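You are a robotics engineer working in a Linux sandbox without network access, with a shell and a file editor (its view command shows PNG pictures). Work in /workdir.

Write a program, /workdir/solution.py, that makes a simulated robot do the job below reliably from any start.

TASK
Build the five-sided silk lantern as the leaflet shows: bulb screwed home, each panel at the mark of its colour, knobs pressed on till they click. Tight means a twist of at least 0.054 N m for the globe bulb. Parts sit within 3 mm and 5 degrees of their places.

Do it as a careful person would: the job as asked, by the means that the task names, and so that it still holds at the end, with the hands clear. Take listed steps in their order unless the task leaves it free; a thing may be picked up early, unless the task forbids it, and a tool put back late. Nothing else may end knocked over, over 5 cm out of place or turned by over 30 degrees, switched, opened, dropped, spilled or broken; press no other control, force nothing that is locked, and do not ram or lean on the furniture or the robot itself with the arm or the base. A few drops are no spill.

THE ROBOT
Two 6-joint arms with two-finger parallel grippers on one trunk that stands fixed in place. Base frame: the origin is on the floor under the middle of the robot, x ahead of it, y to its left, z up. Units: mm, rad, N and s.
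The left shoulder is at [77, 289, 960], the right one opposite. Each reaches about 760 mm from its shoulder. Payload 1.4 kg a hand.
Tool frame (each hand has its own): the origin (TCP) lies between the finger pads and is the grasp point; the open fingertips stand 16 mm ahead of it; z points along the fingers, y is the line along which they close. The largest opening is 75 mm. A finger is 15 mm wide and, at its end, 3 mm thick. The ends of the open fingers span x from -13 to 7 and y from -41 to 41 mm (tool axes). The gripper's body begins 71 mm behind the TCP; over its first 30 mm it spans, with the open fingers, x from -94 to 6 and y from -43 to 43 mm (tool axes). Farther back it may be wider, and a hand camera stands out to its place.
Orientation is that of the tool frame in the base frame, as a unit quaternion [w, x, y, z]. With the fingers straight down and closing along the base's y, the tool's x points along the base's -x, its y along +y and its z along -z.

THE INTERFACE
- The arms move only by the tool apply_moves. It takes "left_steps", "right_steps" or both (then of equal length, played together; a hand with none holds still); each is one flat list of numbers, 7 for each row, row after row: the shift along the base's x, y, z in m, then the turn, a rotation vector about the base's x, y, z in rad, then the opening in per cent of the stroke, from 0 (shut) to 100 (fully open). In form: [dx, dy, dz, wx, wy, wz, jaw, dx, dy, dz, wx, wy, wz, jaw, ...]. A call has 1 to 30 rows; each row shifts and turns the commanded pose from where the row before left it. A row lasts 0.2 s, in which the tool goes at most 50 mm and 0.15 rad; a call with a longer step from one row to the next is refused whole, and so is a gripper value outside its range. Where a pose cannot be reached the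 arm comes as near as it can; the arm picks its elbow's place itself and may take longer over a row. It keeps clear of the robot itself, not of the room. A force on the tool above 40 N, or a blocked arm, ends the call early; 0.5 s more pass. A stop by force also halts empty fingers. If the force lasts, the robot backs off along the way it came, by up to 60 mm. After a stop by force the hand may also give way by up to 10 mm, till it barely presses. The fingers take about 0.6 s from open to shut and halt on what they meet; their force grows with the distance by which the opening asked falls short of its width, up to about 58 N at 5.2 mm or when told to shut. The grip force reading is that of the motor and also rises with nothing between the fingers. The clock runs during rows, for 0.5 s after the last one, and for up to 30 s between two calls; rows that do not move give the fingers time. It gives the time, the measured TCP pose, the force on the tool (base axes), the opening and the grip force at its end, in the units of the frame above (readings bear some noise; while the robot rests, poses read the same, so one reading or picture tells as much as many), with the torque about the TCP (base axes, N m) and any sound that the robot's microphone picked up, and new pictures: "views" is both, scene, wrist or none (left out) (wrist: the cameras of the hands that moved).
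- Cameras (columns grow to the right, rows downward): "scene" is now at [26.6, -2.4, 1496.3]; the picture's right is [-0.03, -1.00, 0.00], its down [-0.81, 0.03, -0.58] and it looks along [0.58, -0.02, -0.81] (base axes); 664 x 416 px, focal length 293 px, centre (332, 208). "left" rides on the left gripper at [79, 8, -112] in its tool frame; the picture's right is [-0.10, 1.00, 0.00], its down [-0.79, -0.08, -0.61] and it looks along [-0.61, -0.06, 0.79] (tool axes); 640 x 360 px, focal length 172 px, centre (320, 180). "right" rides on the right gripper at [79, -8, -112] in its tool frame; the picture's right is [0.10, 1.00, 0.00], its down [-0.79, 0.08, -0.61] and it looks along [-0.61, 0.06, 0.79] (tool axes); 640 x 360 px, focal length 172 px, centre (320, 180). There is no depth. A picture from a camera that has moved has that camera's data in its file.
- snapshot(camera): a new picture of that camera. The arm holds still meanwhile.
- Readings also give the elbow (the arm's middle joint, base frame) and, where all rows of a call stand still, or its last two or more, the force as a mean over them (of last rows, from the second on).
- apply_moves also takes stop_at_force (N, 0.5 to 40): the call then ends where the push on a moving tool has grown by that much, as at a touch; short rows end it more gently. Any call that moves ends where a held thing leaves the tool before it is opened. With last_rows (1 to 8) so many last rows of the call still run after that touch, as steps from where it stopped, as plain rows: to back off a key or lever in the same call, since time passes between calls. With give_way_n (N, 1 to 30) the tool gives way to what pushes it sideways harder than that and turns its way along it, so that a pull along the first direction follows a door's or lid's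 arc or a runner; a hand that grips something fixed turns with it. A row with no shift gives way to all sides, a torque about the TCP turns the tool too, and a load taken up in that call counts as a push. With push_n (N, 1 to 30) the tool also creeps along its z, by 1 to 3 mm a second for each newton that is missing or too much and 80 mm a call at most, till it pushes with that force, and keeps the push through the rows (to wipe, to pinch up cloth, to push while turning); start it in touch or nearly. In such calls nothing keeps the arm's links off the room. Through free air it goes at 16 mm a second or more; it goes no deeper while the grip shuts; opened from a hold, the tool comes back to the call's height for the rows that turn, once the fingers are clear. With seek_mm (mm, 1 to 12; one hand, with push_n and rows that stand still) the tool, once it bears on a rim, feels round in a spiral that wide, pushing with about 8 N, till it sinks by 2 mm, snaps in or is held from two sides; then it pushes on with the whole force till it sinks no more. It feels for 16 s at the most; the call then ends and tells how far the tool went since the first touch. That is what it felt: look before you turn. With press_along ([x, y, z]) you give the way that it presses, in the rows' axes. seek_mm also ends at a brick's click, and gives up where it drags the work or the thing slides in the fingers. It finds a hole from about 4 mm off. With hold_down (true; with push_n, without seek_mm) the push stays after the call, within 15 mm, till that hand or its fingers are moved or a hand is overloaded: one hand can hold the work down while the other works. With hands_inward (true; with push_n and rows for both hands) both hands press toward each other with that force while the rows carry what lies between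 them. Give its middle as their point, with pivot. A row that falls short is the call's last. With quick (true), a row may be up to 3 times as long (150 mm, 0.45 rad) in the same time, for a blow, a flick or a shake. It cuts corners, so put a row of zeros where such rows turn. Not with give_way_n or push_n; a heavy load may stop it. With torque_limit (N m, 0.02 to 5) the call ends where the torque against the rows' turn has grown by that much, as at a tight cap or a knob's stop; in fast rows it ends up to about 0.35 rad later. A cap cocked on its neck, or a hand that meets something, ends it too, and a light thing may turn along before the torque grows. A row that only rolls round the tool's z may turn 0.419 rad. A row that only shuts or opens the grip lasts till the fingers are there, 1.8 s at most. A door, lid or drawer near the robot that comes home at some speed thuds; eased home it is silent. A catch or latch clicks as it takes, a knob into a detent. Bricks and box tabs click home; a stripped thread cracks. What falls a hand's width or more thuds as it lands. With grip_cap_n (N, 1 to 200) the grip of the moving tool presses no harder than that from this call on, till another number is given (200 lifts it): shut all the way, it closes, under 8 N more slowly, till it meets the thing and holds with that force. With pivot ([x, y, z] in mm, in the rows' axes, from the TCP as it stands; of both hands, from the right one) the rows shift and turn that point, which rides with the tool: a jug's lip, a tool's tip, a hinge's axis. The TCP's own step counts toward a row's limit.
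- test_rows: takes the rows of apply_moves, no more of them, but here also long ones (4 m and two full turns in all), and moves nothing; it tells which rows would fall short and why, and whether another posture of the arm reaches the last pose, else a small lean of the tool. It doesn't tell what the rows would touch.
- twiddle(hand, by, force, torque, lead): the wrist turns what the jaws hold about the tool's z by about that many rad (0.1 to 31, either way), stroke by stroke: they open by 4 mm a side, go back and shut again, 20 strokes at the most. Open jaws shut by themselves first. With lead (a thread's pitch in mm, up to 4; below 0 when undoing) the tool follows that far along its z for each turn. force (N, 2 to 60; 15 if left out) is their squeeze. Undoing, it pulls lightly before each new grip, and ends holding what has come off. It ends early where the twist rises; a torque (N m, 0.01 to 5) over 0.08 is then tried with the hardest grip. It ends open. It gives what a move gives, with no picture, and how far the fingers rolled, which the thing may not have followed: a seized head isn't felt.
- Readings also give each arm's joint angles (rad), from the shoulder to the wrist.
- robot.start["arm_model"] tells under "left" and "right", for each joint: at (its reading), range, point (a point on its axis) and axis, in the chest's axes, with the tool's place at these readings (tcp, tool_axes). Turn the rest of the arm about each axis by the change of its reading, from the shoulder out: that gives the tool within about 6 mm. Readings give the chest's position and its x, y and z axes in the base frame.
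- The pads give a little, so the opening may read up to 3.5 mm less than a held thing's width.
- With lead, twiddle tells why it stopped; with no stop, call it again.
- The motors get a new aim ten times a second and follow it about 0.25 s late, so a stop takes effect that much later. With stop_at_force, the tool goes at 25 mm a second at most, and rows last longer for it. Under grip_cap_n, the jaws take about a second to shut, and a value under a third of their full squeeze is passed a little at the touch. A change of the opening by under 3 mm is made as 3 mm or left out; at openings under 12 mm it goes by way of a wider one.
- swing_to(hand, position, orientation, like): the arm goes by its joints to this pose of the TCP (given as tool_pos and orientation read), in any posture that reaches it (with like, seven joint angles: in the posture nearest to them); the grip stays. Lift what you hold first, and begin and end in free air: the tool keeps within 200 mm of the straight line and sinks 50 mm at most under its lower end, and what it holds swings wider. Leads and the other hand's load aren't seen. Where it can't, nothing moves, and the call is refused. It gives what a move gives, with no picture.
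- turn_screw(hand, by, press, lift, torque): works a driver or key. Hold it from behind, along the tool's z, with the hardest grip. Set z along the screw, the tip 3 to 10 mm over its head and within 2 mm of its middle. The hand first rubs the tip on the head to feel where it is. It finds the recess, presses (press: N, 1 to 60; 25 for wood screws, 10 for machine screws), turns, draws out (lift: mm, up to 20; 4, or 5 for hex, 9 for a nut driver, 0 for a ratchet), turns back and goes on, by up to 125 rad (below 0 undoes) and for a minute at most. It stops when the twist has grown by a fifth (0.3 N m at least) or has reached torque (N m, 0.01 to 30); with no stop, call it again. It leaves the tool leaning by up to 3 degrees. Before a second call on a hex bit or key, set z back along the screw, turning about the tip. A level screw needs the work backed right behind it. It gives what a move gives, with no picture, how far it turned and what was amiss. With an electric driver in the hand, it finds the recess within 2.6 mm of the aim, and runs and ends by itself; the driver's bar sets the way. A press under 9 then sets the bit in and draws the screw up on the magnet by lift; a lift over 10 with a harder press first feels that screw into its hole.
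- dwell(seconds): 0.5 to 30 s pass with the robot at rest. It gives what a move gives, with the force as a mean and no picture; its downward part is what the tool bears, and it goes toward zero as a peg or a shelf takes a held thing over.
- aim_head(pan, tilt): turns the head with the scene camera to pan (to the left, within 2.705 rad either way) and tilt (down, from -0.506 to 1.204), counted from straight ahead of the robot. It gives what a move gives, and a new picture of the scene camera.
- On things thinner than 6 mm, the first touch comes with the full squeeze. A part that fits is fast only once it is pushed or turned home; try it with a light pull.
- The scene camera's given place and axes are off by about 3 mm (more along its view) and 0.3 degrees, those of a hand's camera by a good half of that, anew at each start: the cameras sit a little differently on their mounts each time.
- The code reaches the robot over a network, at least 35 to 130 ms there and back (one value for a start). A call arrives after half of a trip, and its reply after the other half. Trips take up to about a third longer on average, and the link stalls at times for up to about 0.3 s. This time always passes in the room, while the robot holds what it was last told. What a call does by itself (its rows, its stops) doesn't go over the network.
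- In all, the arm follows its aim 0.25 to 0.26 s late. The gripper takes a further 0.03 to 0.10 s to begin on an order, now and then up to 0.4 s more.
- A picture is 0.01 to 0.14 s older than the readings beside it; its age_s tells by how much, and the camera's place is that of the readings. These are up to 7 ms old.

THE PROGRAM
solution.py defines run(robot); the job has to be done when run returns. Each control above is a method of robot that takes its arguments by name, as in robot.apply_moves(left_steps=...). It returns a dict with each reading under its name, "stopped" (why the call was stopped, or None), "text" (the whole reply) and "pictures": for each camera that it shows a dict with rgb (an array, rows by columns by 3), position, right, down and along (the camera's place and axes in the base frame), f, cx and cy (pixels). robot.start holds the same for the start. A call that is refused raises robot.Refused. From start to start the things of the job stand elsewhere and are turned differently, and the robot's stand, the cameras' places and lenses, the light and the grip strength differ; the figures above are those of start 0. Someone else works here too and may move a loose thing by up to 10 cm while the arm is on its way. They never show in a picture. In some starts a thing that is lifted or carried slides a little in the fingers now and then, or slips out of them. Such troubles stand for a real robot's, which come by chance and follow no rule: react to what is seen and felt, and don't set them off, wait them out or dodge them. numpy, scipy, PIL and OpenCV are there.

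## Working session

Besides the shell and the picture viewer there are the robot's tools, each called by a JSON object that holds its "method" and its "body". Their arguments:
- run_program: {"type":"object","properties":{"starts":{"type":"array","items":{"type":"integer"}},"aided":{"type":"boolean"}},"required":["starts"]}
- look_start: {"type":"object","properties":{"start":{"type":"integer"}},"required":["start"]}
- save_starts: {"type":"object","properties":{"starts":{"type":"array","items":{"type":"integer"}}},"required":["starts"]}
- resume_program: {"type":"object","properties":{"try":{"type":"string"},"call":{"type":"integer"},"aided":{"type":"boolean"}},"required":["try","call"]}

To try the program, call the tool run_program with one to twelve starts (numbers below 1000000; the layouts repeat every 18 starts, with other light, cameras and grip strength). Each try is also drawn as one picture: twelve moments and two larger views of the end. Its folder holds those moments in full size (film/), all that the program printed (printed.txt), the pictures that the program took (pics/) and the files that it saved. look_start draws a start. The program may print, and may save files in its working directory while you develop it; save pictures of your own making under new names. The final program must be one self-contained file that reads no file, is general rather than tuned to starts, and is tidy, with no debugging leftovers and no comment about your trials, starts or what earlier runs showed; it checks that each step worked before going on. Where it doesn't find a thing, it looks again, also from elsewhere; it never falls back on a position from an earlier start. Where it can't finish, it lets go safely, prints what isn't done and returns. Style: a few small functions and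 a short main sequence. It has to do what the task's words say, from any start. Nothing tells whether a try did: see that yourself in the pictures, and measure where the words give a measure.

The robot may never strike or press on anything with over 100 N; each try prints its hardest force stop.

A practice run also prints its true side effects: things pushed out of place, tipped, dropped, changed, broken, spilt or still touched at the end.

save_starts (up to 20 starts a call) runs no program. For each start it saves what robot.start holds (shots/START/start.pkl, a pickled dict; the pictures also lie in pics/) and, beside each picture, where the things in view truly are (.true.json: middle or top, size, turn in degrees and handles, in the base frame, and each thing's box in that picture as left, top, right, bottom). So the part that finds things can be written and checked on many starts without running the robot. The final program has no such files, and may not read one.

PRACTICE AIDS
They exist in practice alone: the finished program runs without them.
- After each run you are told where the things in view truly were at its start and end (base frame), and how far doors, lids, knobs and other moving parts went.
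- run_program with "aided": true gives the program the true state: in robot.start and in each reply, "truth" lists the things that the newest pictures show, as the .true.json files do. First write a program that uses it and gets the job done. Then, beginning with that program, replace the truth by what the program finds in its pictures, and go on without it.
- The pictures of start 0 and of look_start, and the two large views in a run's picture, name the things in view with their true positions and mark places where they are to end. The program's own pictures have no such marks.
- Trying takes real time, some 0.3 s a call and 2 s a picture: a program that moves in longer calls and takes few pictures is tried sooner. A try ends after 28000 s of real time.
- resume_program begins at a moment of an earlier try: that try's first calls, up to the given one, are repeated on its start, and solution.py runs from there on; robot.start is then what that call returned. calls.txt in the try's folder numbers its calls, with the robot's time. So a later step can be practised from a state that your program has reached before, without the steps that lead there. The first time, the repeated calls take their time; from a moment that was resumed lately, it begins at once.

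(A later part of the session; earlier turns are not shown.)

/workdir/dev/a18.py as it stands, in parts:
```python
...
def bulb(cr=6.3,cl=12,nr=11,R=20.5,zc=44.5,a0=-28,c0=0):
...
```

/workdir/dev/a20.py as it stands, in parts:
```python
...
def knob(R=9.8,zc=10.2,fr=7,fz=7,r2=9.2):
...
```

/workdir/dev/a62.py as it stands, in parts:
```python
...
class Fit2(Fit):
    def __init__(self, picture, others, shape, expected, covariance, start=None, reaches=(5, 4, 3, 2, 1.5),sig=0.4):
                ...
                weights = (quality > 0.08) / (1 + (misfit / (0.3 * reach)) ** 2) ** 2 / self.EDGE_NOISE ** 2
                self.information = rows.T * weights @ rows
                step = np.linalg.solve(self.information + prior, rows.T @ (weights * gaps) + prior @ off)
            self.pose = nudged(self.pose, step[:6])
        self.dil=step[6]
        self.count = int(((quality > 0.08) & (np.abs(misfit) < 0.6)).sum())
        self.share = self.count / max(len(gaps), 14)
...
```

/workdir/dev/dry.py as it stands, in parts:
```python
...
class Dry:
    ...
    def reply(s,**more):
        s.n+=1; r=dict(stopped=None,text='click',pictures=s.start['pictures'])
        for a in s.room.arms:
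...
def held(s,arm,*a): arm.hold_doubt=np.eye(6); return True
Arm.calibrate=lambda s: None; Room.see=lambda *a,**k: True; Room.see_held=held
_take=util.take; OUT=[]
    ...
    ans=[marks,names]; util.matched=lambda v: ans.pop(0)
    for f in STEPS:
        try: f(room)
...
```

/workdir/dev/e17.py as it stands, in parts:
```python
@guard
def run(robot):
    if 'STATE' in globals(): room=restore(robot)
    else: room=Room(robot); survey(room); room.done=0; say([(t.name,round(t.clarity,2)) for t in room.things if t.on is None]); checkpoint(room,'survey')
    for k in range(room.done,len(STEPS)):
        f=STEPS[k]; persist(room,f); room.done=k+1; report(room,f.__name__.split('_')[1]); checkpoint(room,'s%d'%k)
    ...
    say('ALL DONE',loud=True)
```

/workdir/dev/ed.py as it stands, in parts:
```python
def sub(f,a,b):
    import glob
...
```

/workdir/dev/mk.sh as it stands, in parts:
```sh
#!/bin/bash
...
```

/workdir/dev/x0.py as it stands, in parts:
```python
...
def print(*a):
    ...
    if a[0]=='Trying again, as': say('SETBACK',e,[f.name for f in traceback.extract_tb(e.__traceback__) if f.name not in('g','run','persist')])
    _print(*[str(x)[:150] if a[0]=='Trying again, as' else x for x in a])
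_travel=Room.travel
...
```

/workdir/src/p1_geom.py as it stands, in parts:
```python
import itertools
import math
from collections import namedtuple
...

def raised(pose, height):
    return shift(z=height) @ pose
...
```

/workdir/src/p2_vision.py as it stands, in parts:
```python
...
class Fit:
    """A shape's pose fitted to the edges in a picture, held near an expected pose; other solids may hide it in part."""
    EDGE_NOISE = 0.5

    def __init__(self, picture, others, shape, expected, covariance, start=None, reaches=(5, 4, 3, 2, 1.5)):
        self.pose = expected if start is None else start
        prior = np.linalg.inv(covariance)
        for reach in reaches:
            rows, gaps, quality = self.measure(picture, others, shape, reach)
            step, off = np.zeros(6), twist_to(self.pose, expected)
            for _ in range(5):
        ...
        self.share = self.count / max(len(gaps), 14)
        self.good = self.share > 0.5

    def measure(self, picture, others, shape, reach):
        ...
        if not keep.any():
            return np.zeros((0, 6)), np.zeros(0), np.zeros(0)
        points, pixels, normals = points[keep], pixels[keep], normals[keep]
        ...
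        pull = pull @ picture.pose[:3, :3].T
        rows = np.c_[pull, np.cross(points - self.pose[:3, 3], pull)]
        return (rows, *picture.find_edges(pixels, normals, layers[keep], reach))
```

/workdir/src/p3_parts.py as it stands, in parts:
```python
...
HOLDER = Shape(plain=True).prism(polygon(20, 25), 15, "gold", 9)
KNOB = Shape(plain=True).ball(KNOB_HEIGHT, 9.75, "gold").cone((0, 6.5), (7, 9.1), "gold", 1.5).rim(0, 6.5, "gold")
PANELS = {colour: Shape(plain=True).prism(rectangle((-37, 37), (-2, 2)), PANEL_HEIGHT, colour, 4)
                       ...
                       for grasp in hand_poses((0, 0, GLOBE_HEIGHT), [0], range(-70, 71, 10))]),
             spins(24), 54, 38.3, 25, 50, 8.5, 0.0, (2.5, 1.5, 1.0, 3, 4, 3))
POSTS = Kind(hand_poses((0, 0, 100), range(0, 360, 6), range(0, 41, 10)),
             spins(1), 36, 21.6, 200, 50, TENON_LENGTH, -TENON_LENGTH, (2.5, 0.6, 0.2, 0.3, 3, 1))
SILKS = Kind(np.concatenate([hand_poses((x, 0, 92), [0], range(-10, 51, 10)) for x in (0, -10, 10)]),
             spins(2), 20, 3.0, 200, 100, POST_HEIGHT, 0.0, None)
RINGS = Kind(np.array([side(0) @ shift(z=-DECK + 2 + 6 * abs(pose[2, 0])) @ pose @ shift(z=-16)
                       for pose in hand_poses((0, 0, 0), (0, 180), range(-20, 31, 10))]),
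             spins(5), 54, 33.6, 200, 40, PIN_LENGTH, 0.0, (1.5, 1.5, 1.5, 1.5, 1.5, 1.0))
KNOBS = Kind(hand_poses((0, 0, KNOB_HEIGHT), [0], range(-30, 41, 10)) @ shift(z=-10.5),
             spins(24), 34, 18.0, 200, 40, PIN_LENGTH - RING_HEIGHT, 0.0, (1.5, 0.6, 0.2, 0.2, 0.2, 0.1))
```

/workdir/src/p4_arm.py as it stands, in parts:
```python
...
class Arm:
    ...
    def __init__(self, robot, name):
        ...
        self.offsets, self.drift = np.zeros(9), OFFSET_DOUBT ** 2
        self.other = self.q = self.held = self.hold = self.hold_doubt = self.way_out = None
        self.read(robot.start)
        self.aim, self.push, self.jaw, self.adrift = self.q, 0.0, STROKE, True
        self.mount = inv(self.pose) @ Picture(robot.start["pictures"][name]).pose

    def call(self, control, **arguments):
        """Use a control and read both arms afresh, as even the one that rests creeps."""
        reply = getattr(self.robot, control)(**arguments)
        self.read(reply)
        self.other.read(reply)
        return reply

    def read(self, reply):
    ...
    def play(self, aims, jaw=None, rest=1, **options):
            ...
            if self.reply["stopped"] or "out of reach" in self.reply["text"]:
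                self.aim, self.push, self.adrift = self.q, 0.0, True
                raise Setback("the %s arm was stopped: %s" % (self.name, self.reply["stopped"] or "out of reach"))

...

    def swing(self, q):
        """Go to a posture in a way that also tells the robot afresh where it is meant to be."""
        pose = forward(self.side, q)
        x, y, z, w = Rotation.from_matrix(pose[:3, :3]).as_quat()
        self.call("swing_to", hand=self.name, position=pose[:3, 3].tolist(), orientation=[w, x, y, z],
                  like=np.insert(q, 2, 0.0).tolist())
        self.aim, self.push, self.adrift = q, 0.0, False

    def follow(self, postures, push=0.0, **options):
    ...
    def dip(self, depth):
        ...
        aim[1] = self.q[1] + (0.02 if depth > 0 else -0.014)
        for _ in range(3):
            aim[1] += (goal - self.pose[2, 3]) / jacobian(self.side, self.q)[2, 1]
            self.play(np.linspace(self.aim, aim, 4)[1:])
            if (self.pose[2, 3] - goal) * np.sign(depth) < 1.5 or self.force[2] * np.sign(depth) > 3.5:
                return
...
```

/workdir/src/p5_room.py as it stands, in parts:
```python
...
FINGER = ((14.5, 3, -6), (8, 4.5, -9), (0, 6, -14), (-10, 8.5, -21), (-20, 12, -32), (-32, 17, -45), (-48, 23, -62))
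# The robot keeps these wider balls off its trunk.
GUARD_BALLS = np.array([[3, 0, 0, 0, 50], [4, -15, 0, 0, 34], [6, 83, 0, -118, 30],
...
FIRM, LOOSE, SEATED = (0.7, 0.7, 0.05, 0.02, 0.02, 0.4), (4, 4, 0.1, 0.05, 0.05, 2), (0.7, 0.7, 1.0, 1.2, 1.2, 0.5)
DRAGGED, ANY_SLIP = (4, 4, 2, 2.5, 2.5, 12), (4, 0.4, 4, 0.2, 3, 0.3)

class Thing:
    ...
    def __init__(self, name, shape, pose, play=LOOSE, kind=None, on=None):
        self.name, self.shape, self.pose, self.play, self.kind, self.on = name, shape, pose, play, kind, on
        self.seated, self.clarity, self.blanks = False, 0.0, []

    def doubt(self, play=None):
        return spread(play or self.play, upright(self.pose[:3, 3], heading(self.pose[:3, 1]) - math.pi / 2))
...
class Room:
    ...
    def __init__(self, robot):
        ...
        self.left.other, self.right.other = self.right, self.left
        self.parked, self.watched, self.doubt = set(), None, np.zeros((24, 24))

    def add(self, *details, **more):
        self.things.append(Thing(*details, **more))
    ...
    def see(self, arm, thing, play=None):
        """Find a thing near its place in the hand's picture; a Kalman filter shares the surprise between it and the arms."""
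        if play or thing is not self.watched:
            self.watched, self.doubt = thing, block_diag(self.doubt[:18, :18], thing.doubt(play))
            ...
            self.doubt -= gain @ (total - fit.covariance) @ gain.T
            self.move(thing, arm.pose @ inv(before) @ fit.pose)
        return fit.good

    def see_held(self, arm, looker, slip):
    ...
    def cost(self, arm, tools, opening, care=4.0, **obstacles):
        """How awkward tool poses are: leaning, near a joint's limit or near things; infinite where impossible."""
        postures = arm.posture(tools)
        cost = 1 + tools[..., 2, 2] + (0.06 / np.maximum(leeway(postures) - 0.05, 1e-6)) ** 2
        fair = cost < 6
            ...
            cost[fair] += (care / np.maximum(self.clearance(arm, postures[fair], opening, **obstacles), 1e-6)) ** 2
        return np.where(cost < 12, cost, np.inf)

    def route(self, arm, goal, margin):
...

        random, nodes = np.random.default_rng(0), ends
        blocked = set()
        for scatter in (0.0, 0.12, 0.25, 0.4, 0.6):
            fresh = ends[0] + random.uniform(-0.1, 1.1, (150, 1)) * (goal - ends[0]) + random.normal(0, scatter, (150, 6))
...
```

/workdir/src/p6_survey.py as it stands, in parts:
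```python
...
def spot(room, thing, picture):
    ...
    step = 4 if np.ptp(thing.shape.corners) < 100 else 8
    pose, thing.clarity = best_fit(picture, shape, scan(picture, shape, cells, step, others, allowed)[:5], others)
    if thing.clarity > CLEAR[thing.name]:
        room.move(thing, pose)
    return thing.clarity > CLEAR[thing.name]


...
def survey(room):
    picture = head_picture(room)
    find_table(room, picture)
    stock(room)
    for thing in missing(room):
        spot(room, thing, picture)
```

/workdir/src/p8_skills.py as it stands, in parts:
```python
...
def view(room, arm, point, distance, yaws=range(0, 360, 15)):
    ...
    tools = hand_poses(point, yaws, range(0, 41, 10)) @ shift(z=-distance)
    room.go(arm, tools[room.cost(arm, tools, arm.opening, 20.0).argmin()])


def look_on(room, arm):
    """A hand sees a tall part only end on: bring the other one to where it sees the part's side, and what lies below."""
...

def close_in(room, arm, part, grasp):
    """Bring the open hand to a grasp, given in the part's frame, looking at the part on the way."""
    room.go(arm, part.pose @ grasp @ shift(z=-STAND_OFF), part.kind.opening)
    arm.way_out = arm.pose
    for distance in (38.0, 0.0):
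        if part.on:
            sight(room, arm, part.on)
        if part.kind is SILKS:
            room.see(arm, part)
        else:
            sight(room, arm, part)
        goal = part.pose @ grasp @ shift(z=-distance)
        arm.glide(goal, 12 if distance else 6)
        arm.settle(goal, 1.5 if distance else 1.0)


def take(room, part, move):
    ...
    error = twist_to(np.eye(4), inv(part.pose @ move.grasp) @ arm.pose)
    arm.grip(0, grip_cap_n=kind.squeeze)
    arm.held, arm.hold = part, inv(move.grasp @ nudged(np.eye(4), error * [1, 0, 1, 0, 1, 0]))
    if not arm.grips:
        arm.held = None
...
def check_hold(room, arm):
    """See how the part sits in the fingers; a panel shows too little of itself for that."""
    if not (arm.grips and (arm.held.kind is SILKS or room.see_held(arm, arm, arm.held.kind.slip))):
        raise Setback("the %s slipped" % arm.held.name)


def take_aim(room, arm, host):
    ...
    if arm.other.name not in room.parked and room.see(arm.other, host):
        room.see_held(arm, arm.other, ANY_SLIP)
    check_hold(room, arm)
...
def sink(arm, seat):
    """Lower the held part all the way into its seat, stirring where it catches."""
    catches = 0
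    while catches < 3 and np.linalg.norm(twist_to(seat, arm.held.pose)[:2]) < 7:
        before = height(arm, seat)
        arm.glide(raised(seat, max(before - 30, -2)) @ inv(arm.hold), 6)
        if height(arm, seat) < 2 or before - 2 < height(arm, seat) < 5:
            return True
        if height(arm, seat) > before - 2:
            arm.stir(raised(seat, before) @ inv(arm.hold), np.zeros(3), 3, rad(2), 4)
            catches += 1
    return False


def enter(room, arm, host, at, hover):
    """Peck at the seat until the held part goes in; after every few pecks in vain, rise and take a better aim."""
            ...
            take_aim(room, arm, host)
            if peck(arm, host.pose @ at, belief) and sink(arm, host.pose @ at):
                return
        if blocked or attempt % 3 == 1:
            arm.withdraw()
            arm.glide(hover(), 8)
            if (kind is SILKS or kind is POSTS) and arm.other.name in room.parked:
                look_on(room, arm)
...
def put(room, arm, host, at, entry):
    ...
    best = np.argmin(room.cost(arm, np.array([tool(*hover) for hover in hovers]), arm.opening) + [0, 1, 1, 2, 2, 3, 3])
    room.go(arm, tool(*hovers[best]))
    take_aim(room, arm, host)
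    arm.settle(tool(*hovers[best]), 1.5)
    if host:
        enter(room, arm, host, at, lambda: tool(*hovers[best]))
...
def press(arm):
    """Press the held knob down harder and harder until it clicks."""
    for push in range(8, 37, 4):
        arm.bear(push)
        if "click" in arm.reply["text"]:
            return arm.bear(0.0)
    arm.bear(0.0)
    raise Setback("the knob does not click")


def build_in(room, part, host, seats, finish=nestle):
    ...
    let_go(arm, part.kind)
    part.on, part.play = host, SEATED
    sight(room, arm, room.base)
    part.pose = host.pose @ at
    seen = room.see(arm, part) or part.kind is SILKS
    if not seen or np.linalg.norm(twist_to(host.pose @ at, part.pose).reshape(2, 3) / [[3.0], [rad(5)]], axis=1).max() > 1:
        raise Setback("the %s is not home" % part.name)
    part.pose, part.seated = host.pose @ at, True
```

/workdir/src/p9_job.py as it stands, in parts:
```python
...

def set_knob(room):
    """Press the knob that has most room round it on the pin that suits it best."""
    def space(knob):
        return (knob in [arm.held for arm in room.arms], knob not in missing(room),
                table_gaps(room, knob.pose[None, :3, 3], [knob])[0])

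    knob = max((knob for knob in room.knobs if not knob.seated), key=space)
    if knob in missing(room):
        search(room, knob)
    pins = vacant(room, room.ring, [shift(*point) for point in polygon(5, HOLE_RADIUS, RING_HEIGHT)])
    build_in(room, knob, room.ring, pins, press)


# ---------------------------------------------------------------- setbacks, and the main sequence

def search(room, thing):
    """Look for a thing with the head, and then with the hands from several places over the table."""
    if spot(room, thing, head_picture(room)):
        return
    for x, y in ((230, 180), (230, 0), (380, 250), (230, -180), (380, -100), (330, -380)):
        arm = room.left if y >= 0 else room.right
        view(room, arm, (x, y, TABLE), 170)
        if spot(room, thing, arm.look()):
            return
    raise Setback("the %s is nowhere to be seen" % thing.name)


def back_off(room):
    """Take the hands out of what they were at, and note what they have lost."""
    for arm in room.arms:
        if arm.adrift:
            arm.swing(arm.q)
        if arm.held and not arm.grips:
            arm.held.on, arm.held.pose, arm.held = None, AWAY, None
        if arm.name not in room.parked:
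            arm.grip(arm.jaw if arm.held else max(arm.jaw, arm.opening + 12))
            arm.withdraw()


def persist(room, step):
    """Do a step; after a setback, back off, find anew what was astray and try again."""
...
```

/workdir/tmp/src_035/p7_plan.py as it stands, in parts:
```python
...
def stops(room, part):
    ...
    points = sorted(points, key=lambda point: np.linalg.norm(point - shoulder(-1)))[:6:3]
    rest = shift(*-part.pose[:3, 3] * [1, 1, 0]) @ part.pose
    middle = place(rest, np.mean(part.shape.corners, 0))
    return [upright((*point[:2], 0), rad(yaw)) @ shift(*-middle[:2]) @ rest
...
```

View /workdir/tmp/a.png

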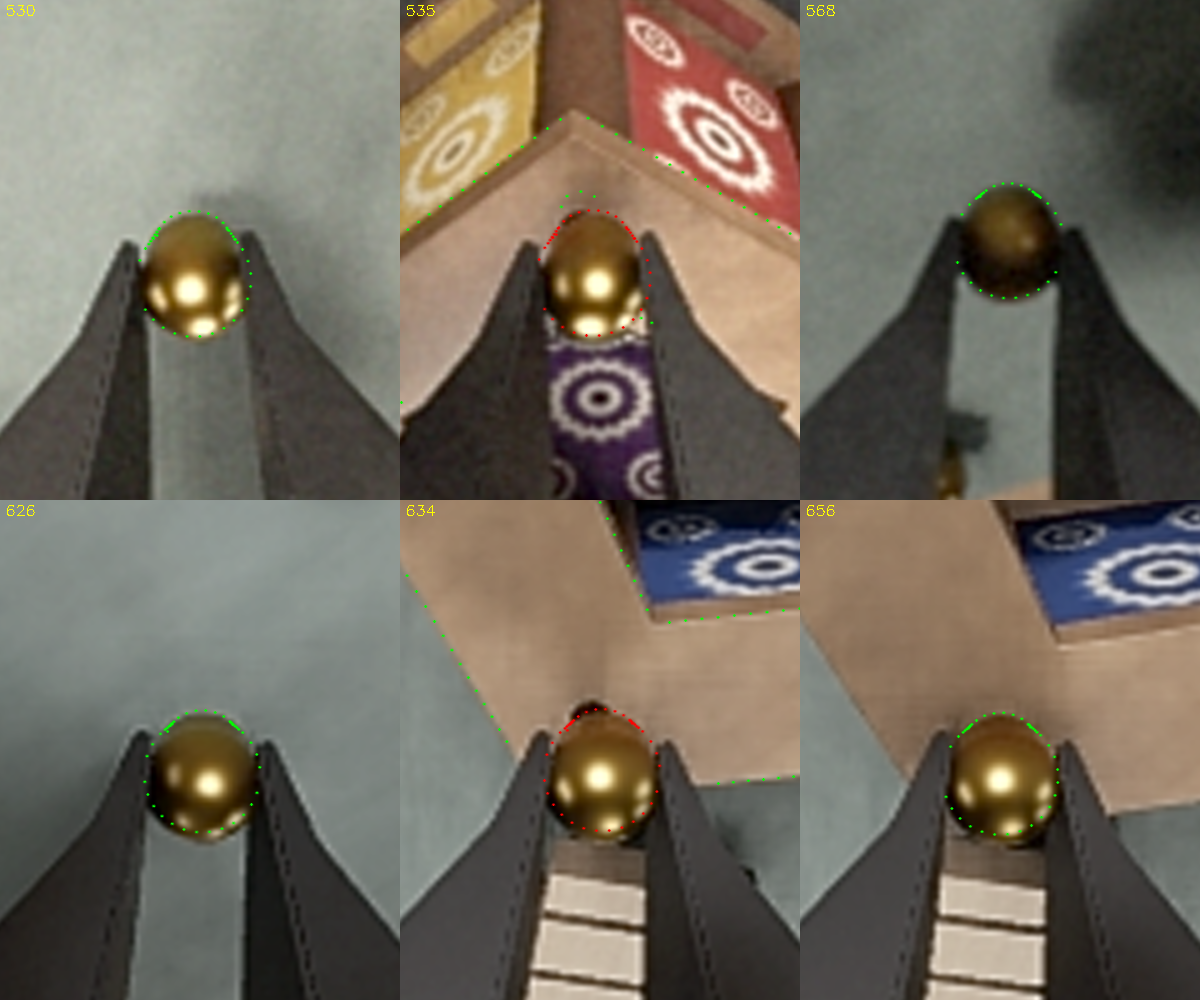

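```bash
cd /workdir/dev && cp -r ../src ../tmp/src_038
cat > t.py <<'E'
from ed import sub
# vision: edge bias
sub('p2','''    """A shape's pose fitted to the edges in a picture, held near an expected pose; other solids may hide it in part."""
    EDGE_NOISE = 0.5
''','''    """A shape's pose fitted to the edges in a picture, held near an expected pose; other solids may hide it in part.

    Glare and blur make all edges seem to lie a little in or out, which is a seventh unknown (in pixels)."""
    EDGE_NOISE, EDGE_BIAS = 0.5, 0.3
''')
sub('p2','''        prior = np.linalg.inv(covariance)
''','''        prior = np.linalg.inv(block_diag(covariance, self.EDGE_BIAS ** 2))
''')
sub('p2','''step, off = np.zeros(6), twist_to(self.pose, expected)''','''step, off = np.zeros(7), np.r_[twist_to(self.pose, expected), 0]''')
sub('p2','''                self.information = rows.T * weights @ rows
                step = np.linalg.solve(self.information + prior, rows.T @ (weights * gaps) + prior @ off)
            self.pose = nudged(self.pose, step)
        self.covariance = np.linalg.inv(self.information + prior)
''','''                information = rows.T * weights @ rows + prior
                step = np.linalg.solve(information, rows.T @ (weights * gaps) + prior @ off)
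            self.pose = nudged(self.pose, step[:6])
        self.covariance = np.linalg.inv(information)[:6, :6]
        self.information = np.linalg.inv(self.covariance) - prior[:6, :6]
''')
sub('p2','''self.good = self.share > 0.5''','''self.good = self.share > (0.33 if self.count > 80 else 0.5)''')
sub('p2','''return np.zeros((0, 6)), np.zeros(0), np.zeros(0)''','''return np.zeros((0, 7)), np.zeros(0), np.zeros(0)''')
sub('p2','''np.cross(points - self.pose[:3, 3], pull)]''','''np.cross(points - self.pose[:3, 3], pull), np.ones(len(pull))]''')
# parts
sub('p3','''ball(KNOB_HEIGHT, 9.75, "gold").cone((0, 6.5), (7, 9.1), "gold", 1.5)''','''ball(KNOB_HEIGHT, 9.9, "gold").cone((0, 6.5), (7, 9.25), "gold", 1.5)''')
sub('p3','''(2.5, 1.5, 1.0, 3, 4, 3))''','''(2.5, 1.5, 1.0, 3, 8, 3))''')
sub('p3','''(2.5, 0.6, 0.2, 0.3, 3, 1))''','''(2.5, 0.6, 0.2, 0.3, 4, 1))''')
sub('p3','''(1.5, 1.5, 1.5, 1.5, 1.5, 1.0))''','''(2.5, 1.5, 2.5, 2, 6, 1.5))''')
sub('p3','''34, 18.0, 200''','''34, 17.5, 200''')
# arm
sub('p4','''        self.other = self.q = self.held = self.hold = self.hold_doubt = self.way_out = None
        self.read(robot.start)
        self.aim, self.push, self.jaw, self.adrift = self.q, 0.0, STROKE, True
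''','''        self.other = self.q = self.held = self.hold = self.planned_hold = self.hold_doubt = self.way_out = None
        self.read(robot.start)
        self.aim, self.push, self.jaw, self.adrift, self.clicked = self.q, 0.0, STROKE, True, False
''')
sub('p4','''        self.other.read(reply)
        return reply
''','''        self.other.read(reply)
        self.clicked |= any(sound in str(reply.get("heard")) for sound in ("snap", "click"))
''')
sub('p4','''                self.aim, self.push, self.adrift = self.q, 0.0, True
''','''                for arm in (self, self.other):
                    arm.aim, arm.push, arm.adrift = arm.q, 0.0, True
''')
# room
sub('p5','''(4, 0.4, 4, 0.2, 3, 0.3)''','''(5, 0.4, 5, 0.2, 4, 0.3)''')
sub('p5','''        self.seated, self.clarity, self.blanks = False, 0.0, []
''','''        self.seated, self.vague, self.blanks = False, False, []
        self.unfound = self.origin = self.whereabouts

    @property
    def whereabouts(self):
        return self.pose, self.play, self.on

    @whereabouts.setter
    def whereabouts(self, values):
        self.pose, self.play, self.on = values
''')
sub('p5','''        self.parked, self.watched, self.doubt = set(), None, np.zeros((24, 24))
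''','''        self.parked, self.watched, self.doubt = set(), None, np.zeros((24, 24))
        self.whim, self.random = 0.0, np.random.default_rng(0)
''')
sub('p5','''        if play or thing is not self.watched:''','''        play = play or (LOOSE if thing.vague else None)
        if play or thing is not self.watched:''')
sub('p5','''            self.move(thing, arm.pose @ inv(before) @ fit.pose)
''','''            self.move(thing, arm.pose @ inv(before) @ fit.pose)
            thing.vague = False
''')
sub('p5','''        """How awkward tool poses are: leaning, near a joint's limit or near things; infinite where impossible."""''',
'''        """How awkward tool poses are: leaning, near a joint's limit or near things; infinite where impossible.

        A little whim after a setback keeps the next try from being just the same."""''')
sub('p5','''        return np.where(cost < 12, cost, np.inf)''','''        return np.where(cost < 12, cost + self.whim * self.random.random(cost.shape), np.inf)''')
sub('p5','''        random, nodes = np.random.default_rng(0), ends
        blocked = set()
''','''        random, nodes, blocked = self.random, ends, set()
''')
# survey
sub('p6','''    pose, thing.clarity = best_fit(picture, shape, scan(picture, shape, cells, step, others, allowed)[:5], others)
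    if thing.clarity > CLEAR[thing.name]:
        room.move(thing, pose)
    return thing.clarity > CLEAR[thing.name]
''','''    pose, clarity = best_fit(picture, shape, scan(picture, shape, cells, step, others, allowed)[:5], others)
    if clarity > CLEAR[thing.name] and not near(pose, thing.pose, 10, 4):
        room.move(thing, pose)
    return clarity > CLEAR[thing.name]
''')
sub('p1','''def raised(pose, height):''','''def near(a, b, distance, degrees):
    return np.all(np.linalg.norm(twist_to(a, b).reshape(2, 3), axis=1) < [distance, rad(degrees)])


def raised(pose, height):''')
E
python t.py && grep -n "clarity" ../src/*.py a33.py e17.py x0.py dry.py; cat a33.py
```

```text
../src/p6_survey.py:69:    pose, clarity = best_fit(picture, shape, scan(picture, shape, cells, step, others, allowed)[:5], others)
../src/p6_survey.py:70:    if clarity > CLEAR[thing.name] and not near(pose, thing.pose, 10, 4):
../src/p6_survey.py:72:    return clarity > CLEAR[thing.name]
e17.py:4:    else: room=Room(robot); survey(room); room.done=0; say([(t.name,round(t.clarity,2)) for t in room.things if t.on is None]); checkpoint(room,'survey')
from util import *
import util
class Fake:
    Refused=Exception
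    def __init__(s,f):
        s.L=pickle.load(open(f,'rb')); s.start=s.L[0]; s.r=next(r for r in s.L if r['call']=='aim_head')
    def aim_head(s,**k): return s.r
def fake_room(f):
    room=Room(Fake(f)); room.parked={'left','right'}; return room
def saved_room(s):
    room=fake_room(f'/workdir/runs/021_start{s}/log.pkl'); d=pickle.load(open(f'/workdir/tmp/room{s}.pkl','rb')); room.leaflet=d['leaflet']; room.table=d['table']; room.furniture+=[Thing('leaflet',LEAFLET_STAND,room.leaflet),Thing("furniture", furniture_shape(), room.table)]; stock(room)
    for t,(n,P) in zip(room.things,d['things']):
        t.name,t.pose=n,P
        if n.endswith(' panel'): t.shape=PANELS[n.split()[0]]
    room.marks=d['marks']; return room
if __name__=='__main__':
  ims=[]; _bf=util.best_fit
  def bf(*a,**k):
    f=_bf(*a,**k); sh.append('%.2f'%(f[1])); return f
  util.best_fit=bf
  for s in map(int,sys.argv[2:]):
    room=fake_room(glob.glob(f'/workdir/runs/{int(sys.argv[1]):03d}_start{s}/log.pkl')[0]); t=time.time(); sh=[]; survey(room); T=room.robot.r['truth']
    room.leaflet=room.furniture[1].pose; pickle.dump(dict(leaflet=room.leaflet,table=room.table,things=[(t.name,t.pose) for t in room.things],marks=room.marks),open(f'/workdir/tmp/room{s}.pkl','wb'))
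    out=[]
    for th in room.things:
        c={'base':[10.13,0,30],'ring':[0,0,5],'bulb':[0,0,32.5],'post':[0,0,58],'knob':[0,0,10]}.get(th.name,[0,0,55])
        key=th.name.split()[0] if 'rack' not in th.name else 'xx'; tt=[x for x in T if key in x['name'] and (key!='bulb' or 'globe' in x['name'])]
        if tt and key not in('post','knob','ring'):
            d=min(np.linalg.norm(place(th.pose@r,np.array(c,float))[:2]-x['centre'][:2]) for x in tt for r in (spins(5) if key=='base' else spins(1))); out.append('%s%.0f'%(key[0:2],d))
    tb=truth_base([x for x in T if 'base' in x['name']][0]); k0=round((heading(tb[:3,0])-heading(room.base.pose[:3,0]))/FIFTH)
    print(s,' '.join(sh),'|',' '.join(out),''.join(room.marks[(k+k0)%5][0] for k in range(5)),'%.0fs'%(time.time()-t))
    p=Picture(room.robot.r['pictures']['scene']); c=p.pixels(place(room.leaflet,np.array([-180.,-200,0])))
    ims.append(overlay(p,[(th.shape,th.pose,room.solids(th)) for th in room.things],2,(c[0]-130,c[1]-70,c[0]+130,c[1]+90),rad=4))
  sheet(ims,3,'/workdir/tmp/a%s.png'%sys.argv[2])
```

```bash
cd /workdir/dev && cat > t.py <<'E'
from ed import sub
sub('p5','''self.seated, self.vague, self.blanks = False, False, []''','''self.seated, self.blanks = False, []''')
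sub('p5','''        play = play or (LOOSE if thing.vague else None)
''','')
sub('p5','''            thing.vague = False
''','')
sub('p5','''    def doubt(self, play=None):''','''    @property
    def root(self):
        return self.on.root if self.on else self

    def doubt(self, play=None):''')
sub('p4','''        reply = getattr(self.robot, control)(**arguments)
''','''        try:
            reply = getattr(self.robot, control)(**arguments)
        except self.robot.Refused as refusal:
            raise Setback("a call was refused: %s" % refusal)
''')
sub('p4','''    def swing(self, q):
        """Go to a posture in a way that also tells the robot afresh where it is meant to be."""
        pose = forward(self.side, q)
        x, y, z, w = Rotation.from_matrix(pose[:3, :3]).as_quat()
        self.call("swing_to", hand=self.name, position=pose[:3, 3].tolist(), orientation=[w, x, y, z],
                  like=np.insert(q, 2, 0.0).tolist())
        self.aim, self.push, self.adrift = q, 0.0, False
''','''    def anchor(self):
        """If the commanded pose is not known, as after a stop, command the arm afresh to where it is."""
        if self.adrift:
            self.aim, self.push, self.adrift, pose = self.q, 0.0, False, forward(self.side, self.q)
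            x, y, z, w = Rotation.from_matrix(pose[:3, :3]).as_quat()
            self.call("swing_to", hand=self.name, position=pose[:3, 3].tolist(), orientation=[w, x, y, z],
                      like=np.insert(self.q, 2, 0.0).tolist())
''')
sub('p5','''        if arm.adrift:
            arm.swing(arm.q)
''','''        arm.anchor()
''')
# plan
sub('p7','''    if part.on:
        return [part.pose @ turn(2, rad(angle)) for angle in (-90, -60, 60, 90) if part.kind is POSTS]
''','''    pose, _, on = part.origin if room.holder_of(part) else part.whereabouts
    if part.unfound[2]:
        return [pose @ turn(2, rad(angle)) for angle in (-90, -60, 60, 90) if part.kind is POSTS and part.on]
''')
sub('p7','''    rest = shift(*-part.pose[:3, 3] * [1, 1, 0]) @ part.pose
''','''    rest = inv(shift(*AWAY[:2, 3])) @ part.unfound[0]
''')
sub('p7','''    pose, _, on = part.origin if room.holder_of(part) else part.whereabouts
    if part.unfound[2]:
        return [pose @''','''    if part.kind in (POSTS, SILKS):
        return [part.pose @''')
sub('p7','''    if part.kind in (POSTS, SILKS):''','''    if part.racked:''')
sub('p5','''self.seated, self.blanks = False, []''','''self.racked, self.seated, self.blanks = on is not None, False, []''')
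# skills
sub('p8','''    room.go(arm, tools[room.cost(arm, tools, arm.opening, 20.0).argmin()])
''','''    costs = room.cost(arm, tools, arm.opening, 20.0)
    room.go(arm, tools[costs.argmin()])
''')
sub('p8','''def close_in(room, arm, part, grasp):
    """Bring the open hand to a grasp, given in the part's frame, looking at the part on the way."""
    room.go(arm, part.pose @ grasp @ shift(z=-STAND_OFF), part.kind.opening)
    arm.way_out = arm.pose
    for distance in (38.0, 0.0):
        if part.on:
            sight(room, arm, part.on)
        if part.kind is SILKS:
            room.see(arm, part)
        else:
            sight(room, arm, part)
        goal = part.pose @ grasp @ shift(z=-distance)
        arm.glide(goal, 12 if distance else 6)
        arm.settle(goal, 1.5 if distance else 1.0)
''','''def approach(room, arm, part, grasp, distance):
    if part.on:
        sight(room, arm, part.on)
    if part.kind is SILKS:
        room.see(arm, part)
    else:
        sight(room, arm, part)
    goal = part.pose @ grasp @ shift(z=-distance)
    arm.glide(goal, 12 if distance else 6)
    arm.settle(goal, 1.5 if distance else 1.0)


def feel_table(arm):
    """Touch the table with the fingertips, which tells the hand's height better than the sight of a small thing."""
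    for _ in range(3):
        before = arm.pose[2, 3]
        arm.dip(7)
        if arm.pose[2, 3] > before - 5:
            arm.correct(np.eye(9)[8] * (TABLE - place(arm.pose, FINGERTIP)[:, 2].min()))
            return arm.dip(-5)


def close_in(room, arm, part, grasp):
    """Bring the open hand to a grasp, given in the part's frame, looking at the part on the way."""
    room.go(arm, part.pose @ grasp @ shift(z=-STAND_OFF), part.kind.opening)
    arm.way_out = arm.pose
    approach(room, arm, part, grasp, 38.0)
    approach(room, arm, part, grasp, 0.0)
    if part.kind is KNOBS and not part.on:
        feel_table(arm)
        approach(room, arm, part, grasp, 0.0)
''')
sub('p5','''# The robot keeps these''','''FINGERTIP = np.array([[-7.0, 0, 16], [6, 0, 16]])
# The robot keeps these''')
sub('p8','''    arm.grip(0, grip_cap_n=kind.squeeze)
    arm.held,''','''    arm.grip(0, grip_cap_n=kind.squeeze)
    part.origin, arm.clicked = part.whereabouts, False
    arm.held,''')
sub('p8','''    if not (arm.grips and (arm.held.kind is SILKS or room.see_held(arm, arm, arm.held.kind.slip))):
        raise Setback("the %s slipped" % arm.held.name)
''','''    kind = arm.held.kind
    if not arm.grips:
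        raise Setback("the %s has slipped out" % arm.held.name)
    if kind is not SILKS and not room.see_held(arm, arm, kind.slip):
        room.see_held(arm, arm, 2.5 * np.array(kind.slip))
    if not near(arm.hold, arm.planned_hold, np.inf, 8):
        raise Setback("the %s has turned in the fingers" % arm.held.name)
''')
sub('p3','''spins(2), 20, 3.0, 200, 100, POST_HEIGHT, 0.0, None)''','''spins(2), 20, 3.0, 200, 100, POST_HEIGHT, 0.0, (0,) * 6)''')
sub('p8','''room.see_held(arm, arm.other, ANY_SLIP)''','''room.see_held(arm, arm.other, np.maximum(ANY_SLIP, arm.held.kind.slip))''')
sub('p8','''    catches = 0
    while catches < 3 and np.linalg.norm(twist_to(seat, arm.held.pose)[:2]) < 7:
        before = height(arm, seat)
        arm.glide(raised(seat, max(before - 30, -2)) @ inv(arm.hold), 6)
        if height(arm, seat) < 2 or before - 2 < height(arm, seat) < 5:
            return True
        if height(arm, seat) > before - 2:
            arm.stir(raised(seat, before) @ inv(arm.hold), np.zeros(3), 3, rad(2), 4)
            catches += 1
    return False
''','''    catches = 0
    while catches < 3:
        before = height(arm, seat)
        arm.glide(raised(seat, max(before - 30, -2)) @ inv(arm.hold), 6)
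        if np.linalg.norm(twist_to(seat, arm.held.pose)[:2]) > 7:
            break
        if height(arm, seat) < 2 or before - 2 < height(arm, seat) < max(5, arm.held.kind.entry / 10):
            return True
        if height(arm, seat) > before - 2:
            arm.stir(raised(seat, before) @ inv(arm.hold), np.zeros(3), 3, rad(2), 4)
            catches += 1
    return arm.clicked
''')
sub('p8','''            if peck(arm, host.pose @ at, belief) and sink(arm, host.pose @ at):
                return
''','''            if peck(arm, host.pose @ at, belief):
                arm.held.origin = host.pose @ at, SEATED, host
                if sink(arm, host.pose @ at):
                    return
''')
sub('p8','''            if (kind is SILKS or kind is POSTS) and arm.other.name in room.parked:''','''            if arm.other.name in room.parked:''')
sub('p8','''    room.go(arm, tool(*hovers[best]))
    take_aim''','''    room.go(arm, tool(*hovers[best]))
    if host and arm.held.kind is BULBS:
        look_on(room, arm)
    take_aim''')
sub('p8','''    for _ in range(3):
        move, direct = next_move(room, part, host.pose @ seats)
        arm, at = move.arm, inv(host.pose) @ move.end
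''','''    if part.root in missing(room):
        search(room, part.root)
    for _ in range(3):
        move, direct = next_move(room, part, host.pose @ seats)
        arm, at = move.arm, inv(host.pose) @ move.end
        arm.planned_hold = inv(move.grasp)
''')
sub('p8','''        if part.on:
            swivel(arm, move.end)
        else:
            put(room, arm, None, move.end, 0.0)
''','''        if part.racked:
            swivel(arm, move.end)
        else:
            put(room, arm, None, move.end, 0.0)
            part.play = part.unfound[1]
''')
sub('p8','''    for push in range(8, 37, 4):
        arm.bear(push)
        if "click" in arm.reply["text"]:
            return arm.bear(0.0)
    arm.bear(0.0)
    raise Setback("the knob does not click")
''','''    for push in range(8, 27, 3):
        if not arm.clicked:
            arm.bear(push)
    arm.bear(0.0)
    if not arm.clicked:
        raise Setback("the knob does not click")
''')
sub('p8','''    part.on, part.play = host, SEATED
    sight(room, arm, room.base)
    part.pose = host.pose @ at
    seen = room.see(arm, part) or part.kind is SILKS
    if not seen or np.linalg.norm(twist_to(host.pose @ at, part.pose).reshape(2, 3) / [[3.0], [rad(5)]], axis=1).max() > 1:
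        raise Setback("the %s is not home" % part.name)
    part.pose, part.seated = host.pose @ at, True
''','''    part.whereabouts = host.pose @ at, SEATED, host
    if not arm.clicked:
        sight(room, arm, room.base)
        seen = room.see(arm, part) or part.kind is SILKS
        if not (seen and near(host.pose @ at, part.pose, 3, 5)):
            raise Setback("the %s is not home" % part.name)
    part.pose, part.seated = host.pose @ at, True
''')
s=open('/workdir/src/p9_job.py').read()
s=s[:s.index('def set_knob')]+'''def set_knob(room):
    """Press the knob that has most room round it on the pin that suits it best."""
    def space(knob):
        return (knob in [arm.held for arm in room.arms], knob not in missing(room),
                table_gaps(room, knob.pose[None, :3, 3], [knob])[0])

    loose = [knob for knob in room.knobs if not knob.seated]
    if loose:
        pins = vacant(room, room.ring, [shift(*point) for point in polygon(5, HOLE_RADIUS, RING_HEIGHT)])
        build_in(room, max(loose, key=space), room.ring, pins, press)


# ---------------------------------------------------------------- setbacks, and the main sequence

def back_off(room):
    """Take the hands out of what they were at. What has slipped out has most likely fallen back; what has clicked stays."""
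    for arm in room.arms:
        arm.anchor()
        part = arm.held
        if part and (arm.clicked or not arm.grips):
            part.whereabouts, part.seated = part.origin, arm.clicked
            let_go(arm, part.kind)
        elif arm.way_out is not None:
            arm.grip(arm.jaw if part else max(arm.jaw, arm.opening + 12))
            arm.withdraw()


def find_again(room, thing):
    """A part that was not at its place may lie anywhere on the table; else what it stands on may have been moved."""
    if thing.kind and not (thing.racked or thing.seated or thing is room.base):
        thing.blanks += [thing.pose[:3, 3]] * (thing.kind is KNOBS)
        thing.whereabouts = thing.unfound
    before = room.base.pose
    spot(room, thing.root, head_picture(room))
    if room.base.pose is not before:
        arm = room.left if room.right.held else room.right
        view(room, arm, place(room.base.pose, 100 * UP), 150)
        sight(room, arm, room.base, LOOSE)


def persist(room, step):
    """Do a step; after a setback, back off, find anew what was astray and try again."""
    astray = None
    for attempt in range(TRIES):
        room.whim = 0.2 * attempt
        try:
            if attempt:
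                back_off(room)
            if astray:
                find_again(room, astray)
            return step(room)
        except Setback as setback:
            if attempt == TRIES - 1:
                raise
            print("Trying again, as", setback)
            astray = setback.astray


def stand_down(room):
    """Set down what the hands still hold, and take them clear."""
    back_off(room)
    for arm in room.arms:
        if arm.held:
            part, arm.planned_hold = arm.held, arm.hold
            put(room, arm, None, part.origin[0], part.kind.lift)
            let_go(arm, part.kind)
        room.park(arm)


TRIES = 7
STEPS = [survey, get_bearings, slide_base, set_bulb, screw_bulb, *[set_post] * 5, read_colours, *[set_panel] * 5,
         set_ring, *[set_knob] * 5, stand_down]


def run(robot):
    room = Room(robot)
    for done, step in enumerate(STEPS):
        try:
            persist(room, step)
        except Setback as setback:
            print("Giving up, as %s. Not done:" % setback, ", ".join(step.__name__ for step in STEPS[done:-1]))
            with contextlib.suppress(Setback):
                persist(room, stand_down)
            return
    print("The lantern is built.")
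'''
open('/workdir/src/p9_job.py','w').write(s)
sub('p1','import itertools\n','import contextlib\nimport itertools\n')
sub('p8','''def look_on(room, arm):''','''def search(room, thing):
    """Look for a thing with the head, and then with the hands from several places over the table."""
    if spot(room, thing, head_picture(room)):
        return
    for x, y in ((230, 180), (230, 0), (380, 250), (230, -180), (380, -100), (330, -380)):
        arm = room.left if y >= 0 else room.right
        with contextlib.suppress(Setback):
            view(room, arm, (x, y, TABLE), 170)
        if spot(room, thing, arm.look()):
            return
    thing.blanks.clear()
    raise Setback("the %s is nowhere to be seen" % thing.name)


def look_on(room, arm):''')
sub('p8','''    costs = room.cost(arm, tools, arm.opening, 20.0)
    room.go(arm, tools[costs.argmin()])
''','''    room.go(arm, tools[room.cost(arm, tools, arm.opening, 20.0).argmin()])
''')
sub('p6','''    picture = head_picture(room)
    find_table(room, picture)
    stock(room)
    for thing in missing(room):
        spot(room, thing, picture)
''','''    """Find the furniture and the loose things; the base and the racks have to be known before the hands go near."""
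    picture = head_picture(room)
    if not room.things:
        find_table(room, picture)
        stock(room)
    for thing in missing(room):
        if not spot(room, thing, picture) and thing.name in ("base", "panel rack", "post rack"):
            search(room, thing)
''')
# harness
sub('/workdir/dev/x0.py','''    _print(*[str(x)[:150] if a[0]=='Trying again, as' else x for x in a])''','''    if a[0].startswith('Giving up'): say('SETBACK FINAL',e,[f.name for f in traceback.extract_tb(e.__traceback__) if f.name not in('g','run','persist')])
    _print(*[str(x)[:150] if a[0]=='Trying again, as' else x for x in a])''')
E
python t.py
cat >> x0.py <<'E'
wrap('feel_table',lambda arm: CUR.__setitem__('z',arm.offsets[8]),lambda r,arm: say('  table felt dz %.1f'%(arm.offsets[8]-CUR['z']),'F',fmt(arm.force)))
wrap('spot',None,lambda r,room,thing,pic: say('  spot',thing.name,r,fmt(thing.pose[:3,3]),'%.2f'%CUR['clar']))
wrap('best_fit',None,lambda r,*a: CUR.__setitem__('clar',r[1]))
E
cat > e20.py <<'E'
def _after(r,room,f):
    if f.__name__.startswith(('set','screw','slide')): report(room,f.__name__.split('_')[1])
    checkpoint(room,'s%d'%CUR.setdefault('k',0)); CUR['k']+=1
    if f in (get_bearings,read_colours): say(room.marks,[p.name for p in room.panels])
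    if f is stand_down: say('ALL DONE' if all(k.seated for k in room.knobs) else 'STOOD DOWN')
wrap('persist',None,_after)
run=guard(run)
E
sed -i "s/r=dict(stopped=None,text='click',/r=dict(stopped=None,text='',heard='snap' if any(a.held and a.held.name=='knob' and a.push>5 for a in s.room.arms) else None,/; s/for f in STEPS:/for f in STEPS[1:]:/" dry.py
sed -i "s/^Arm.calibrate=lambda s: None;/util.feel_table=lambda a: None; Arm.calibrate=lambda s: None;/" dry.py
export OMP_NUM_THREADS=1; (python dry.py 2 3 > ../tmp/d1.txt 2>&1 &) ; python dry.py 6 10; sleep 5; cat ../tmp/d1.txt
```

```text
6 bu:l0.6(21>50) po:r0.1(0>0) po:r0.2(10>10) po:r0.2(10>10) po:r0.2(10>10) po:r0.1(10>10) ye:r0.5(20>20) bl:r0.4(10>10) gr:r0.4(20>20) re:r0.3(10>10) pu:r0.3(10>10) ri:r0.2(10>10) kn:l0.7(10>10) kn:l1.2(20>20) kn:r1.2(20>20) kn:r0.5(0>0) kn:r1.2(20>20) calls 360 21s
10 bu:l0.7(40>30) po:r0.3(20>20) po:r0.2(0>0) po:r0.2(10>10) po:r0.2(10>10) po:r0.1(10>10) ye:r0.3(10>10) bl:r0.6(30>30) gr:r0.5(10>10) re:r0.4(20>20) pu:r0.3(10>10) ri:l0.2(10>10) kn:l0.5(0>0) kn:l0.6(10>10) kn:r0.6(0>0) kn:l0.7(10>10) kn:r0.8(10>10) calls 366 38s
2 bu:l0.9(51>20) po:r0.3(0>0) po:r0.3(20>20) po:r0.4(20>20) po:r0.3(20>20) po:r0.2(20>20) ye:r0.4(20>20) bl:r0.3(10>10) gr:r0.3(10>10) re:r0.5(20>20) pu:r0.4(10>10) ri:r0.2(10>10) kn:r0.5(0>0) kn:l0.9(20>20) kn:r0.5(0>0) kn:r0.5(0>0) kn:l1.8(40>40) calls 365 33s
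3 bu:l0.7(30>40) po:r0.1(0>0) po:r0.2(10>10) po:r0.2(10>10) po:r0.2(10>10) po:r0.2(10>10) ye:r0.4(10>10) bl:r0.5(20>20) gr:r0.3(10>10) re:r0.3(10>10) pu:r0.4(10>10) ri:r0.2(10>10) kn:l0.7(10>10) kn:r0.7(0>0) kn:r0.5(0>0) kn:r1.2(20>20) kn:l2.0(30>30) calls 361 30s
```

```bash
cd /workdir && dev/mk.sh e20 && cd dev && (OMP_NUM_THREADS=1 nohup python dry.py 0 1 4 5 7 8 9 11 12 13 14 15 16 17 > ../tmp/d1.txt 2>&1 &)
```

```text
(no output)
```

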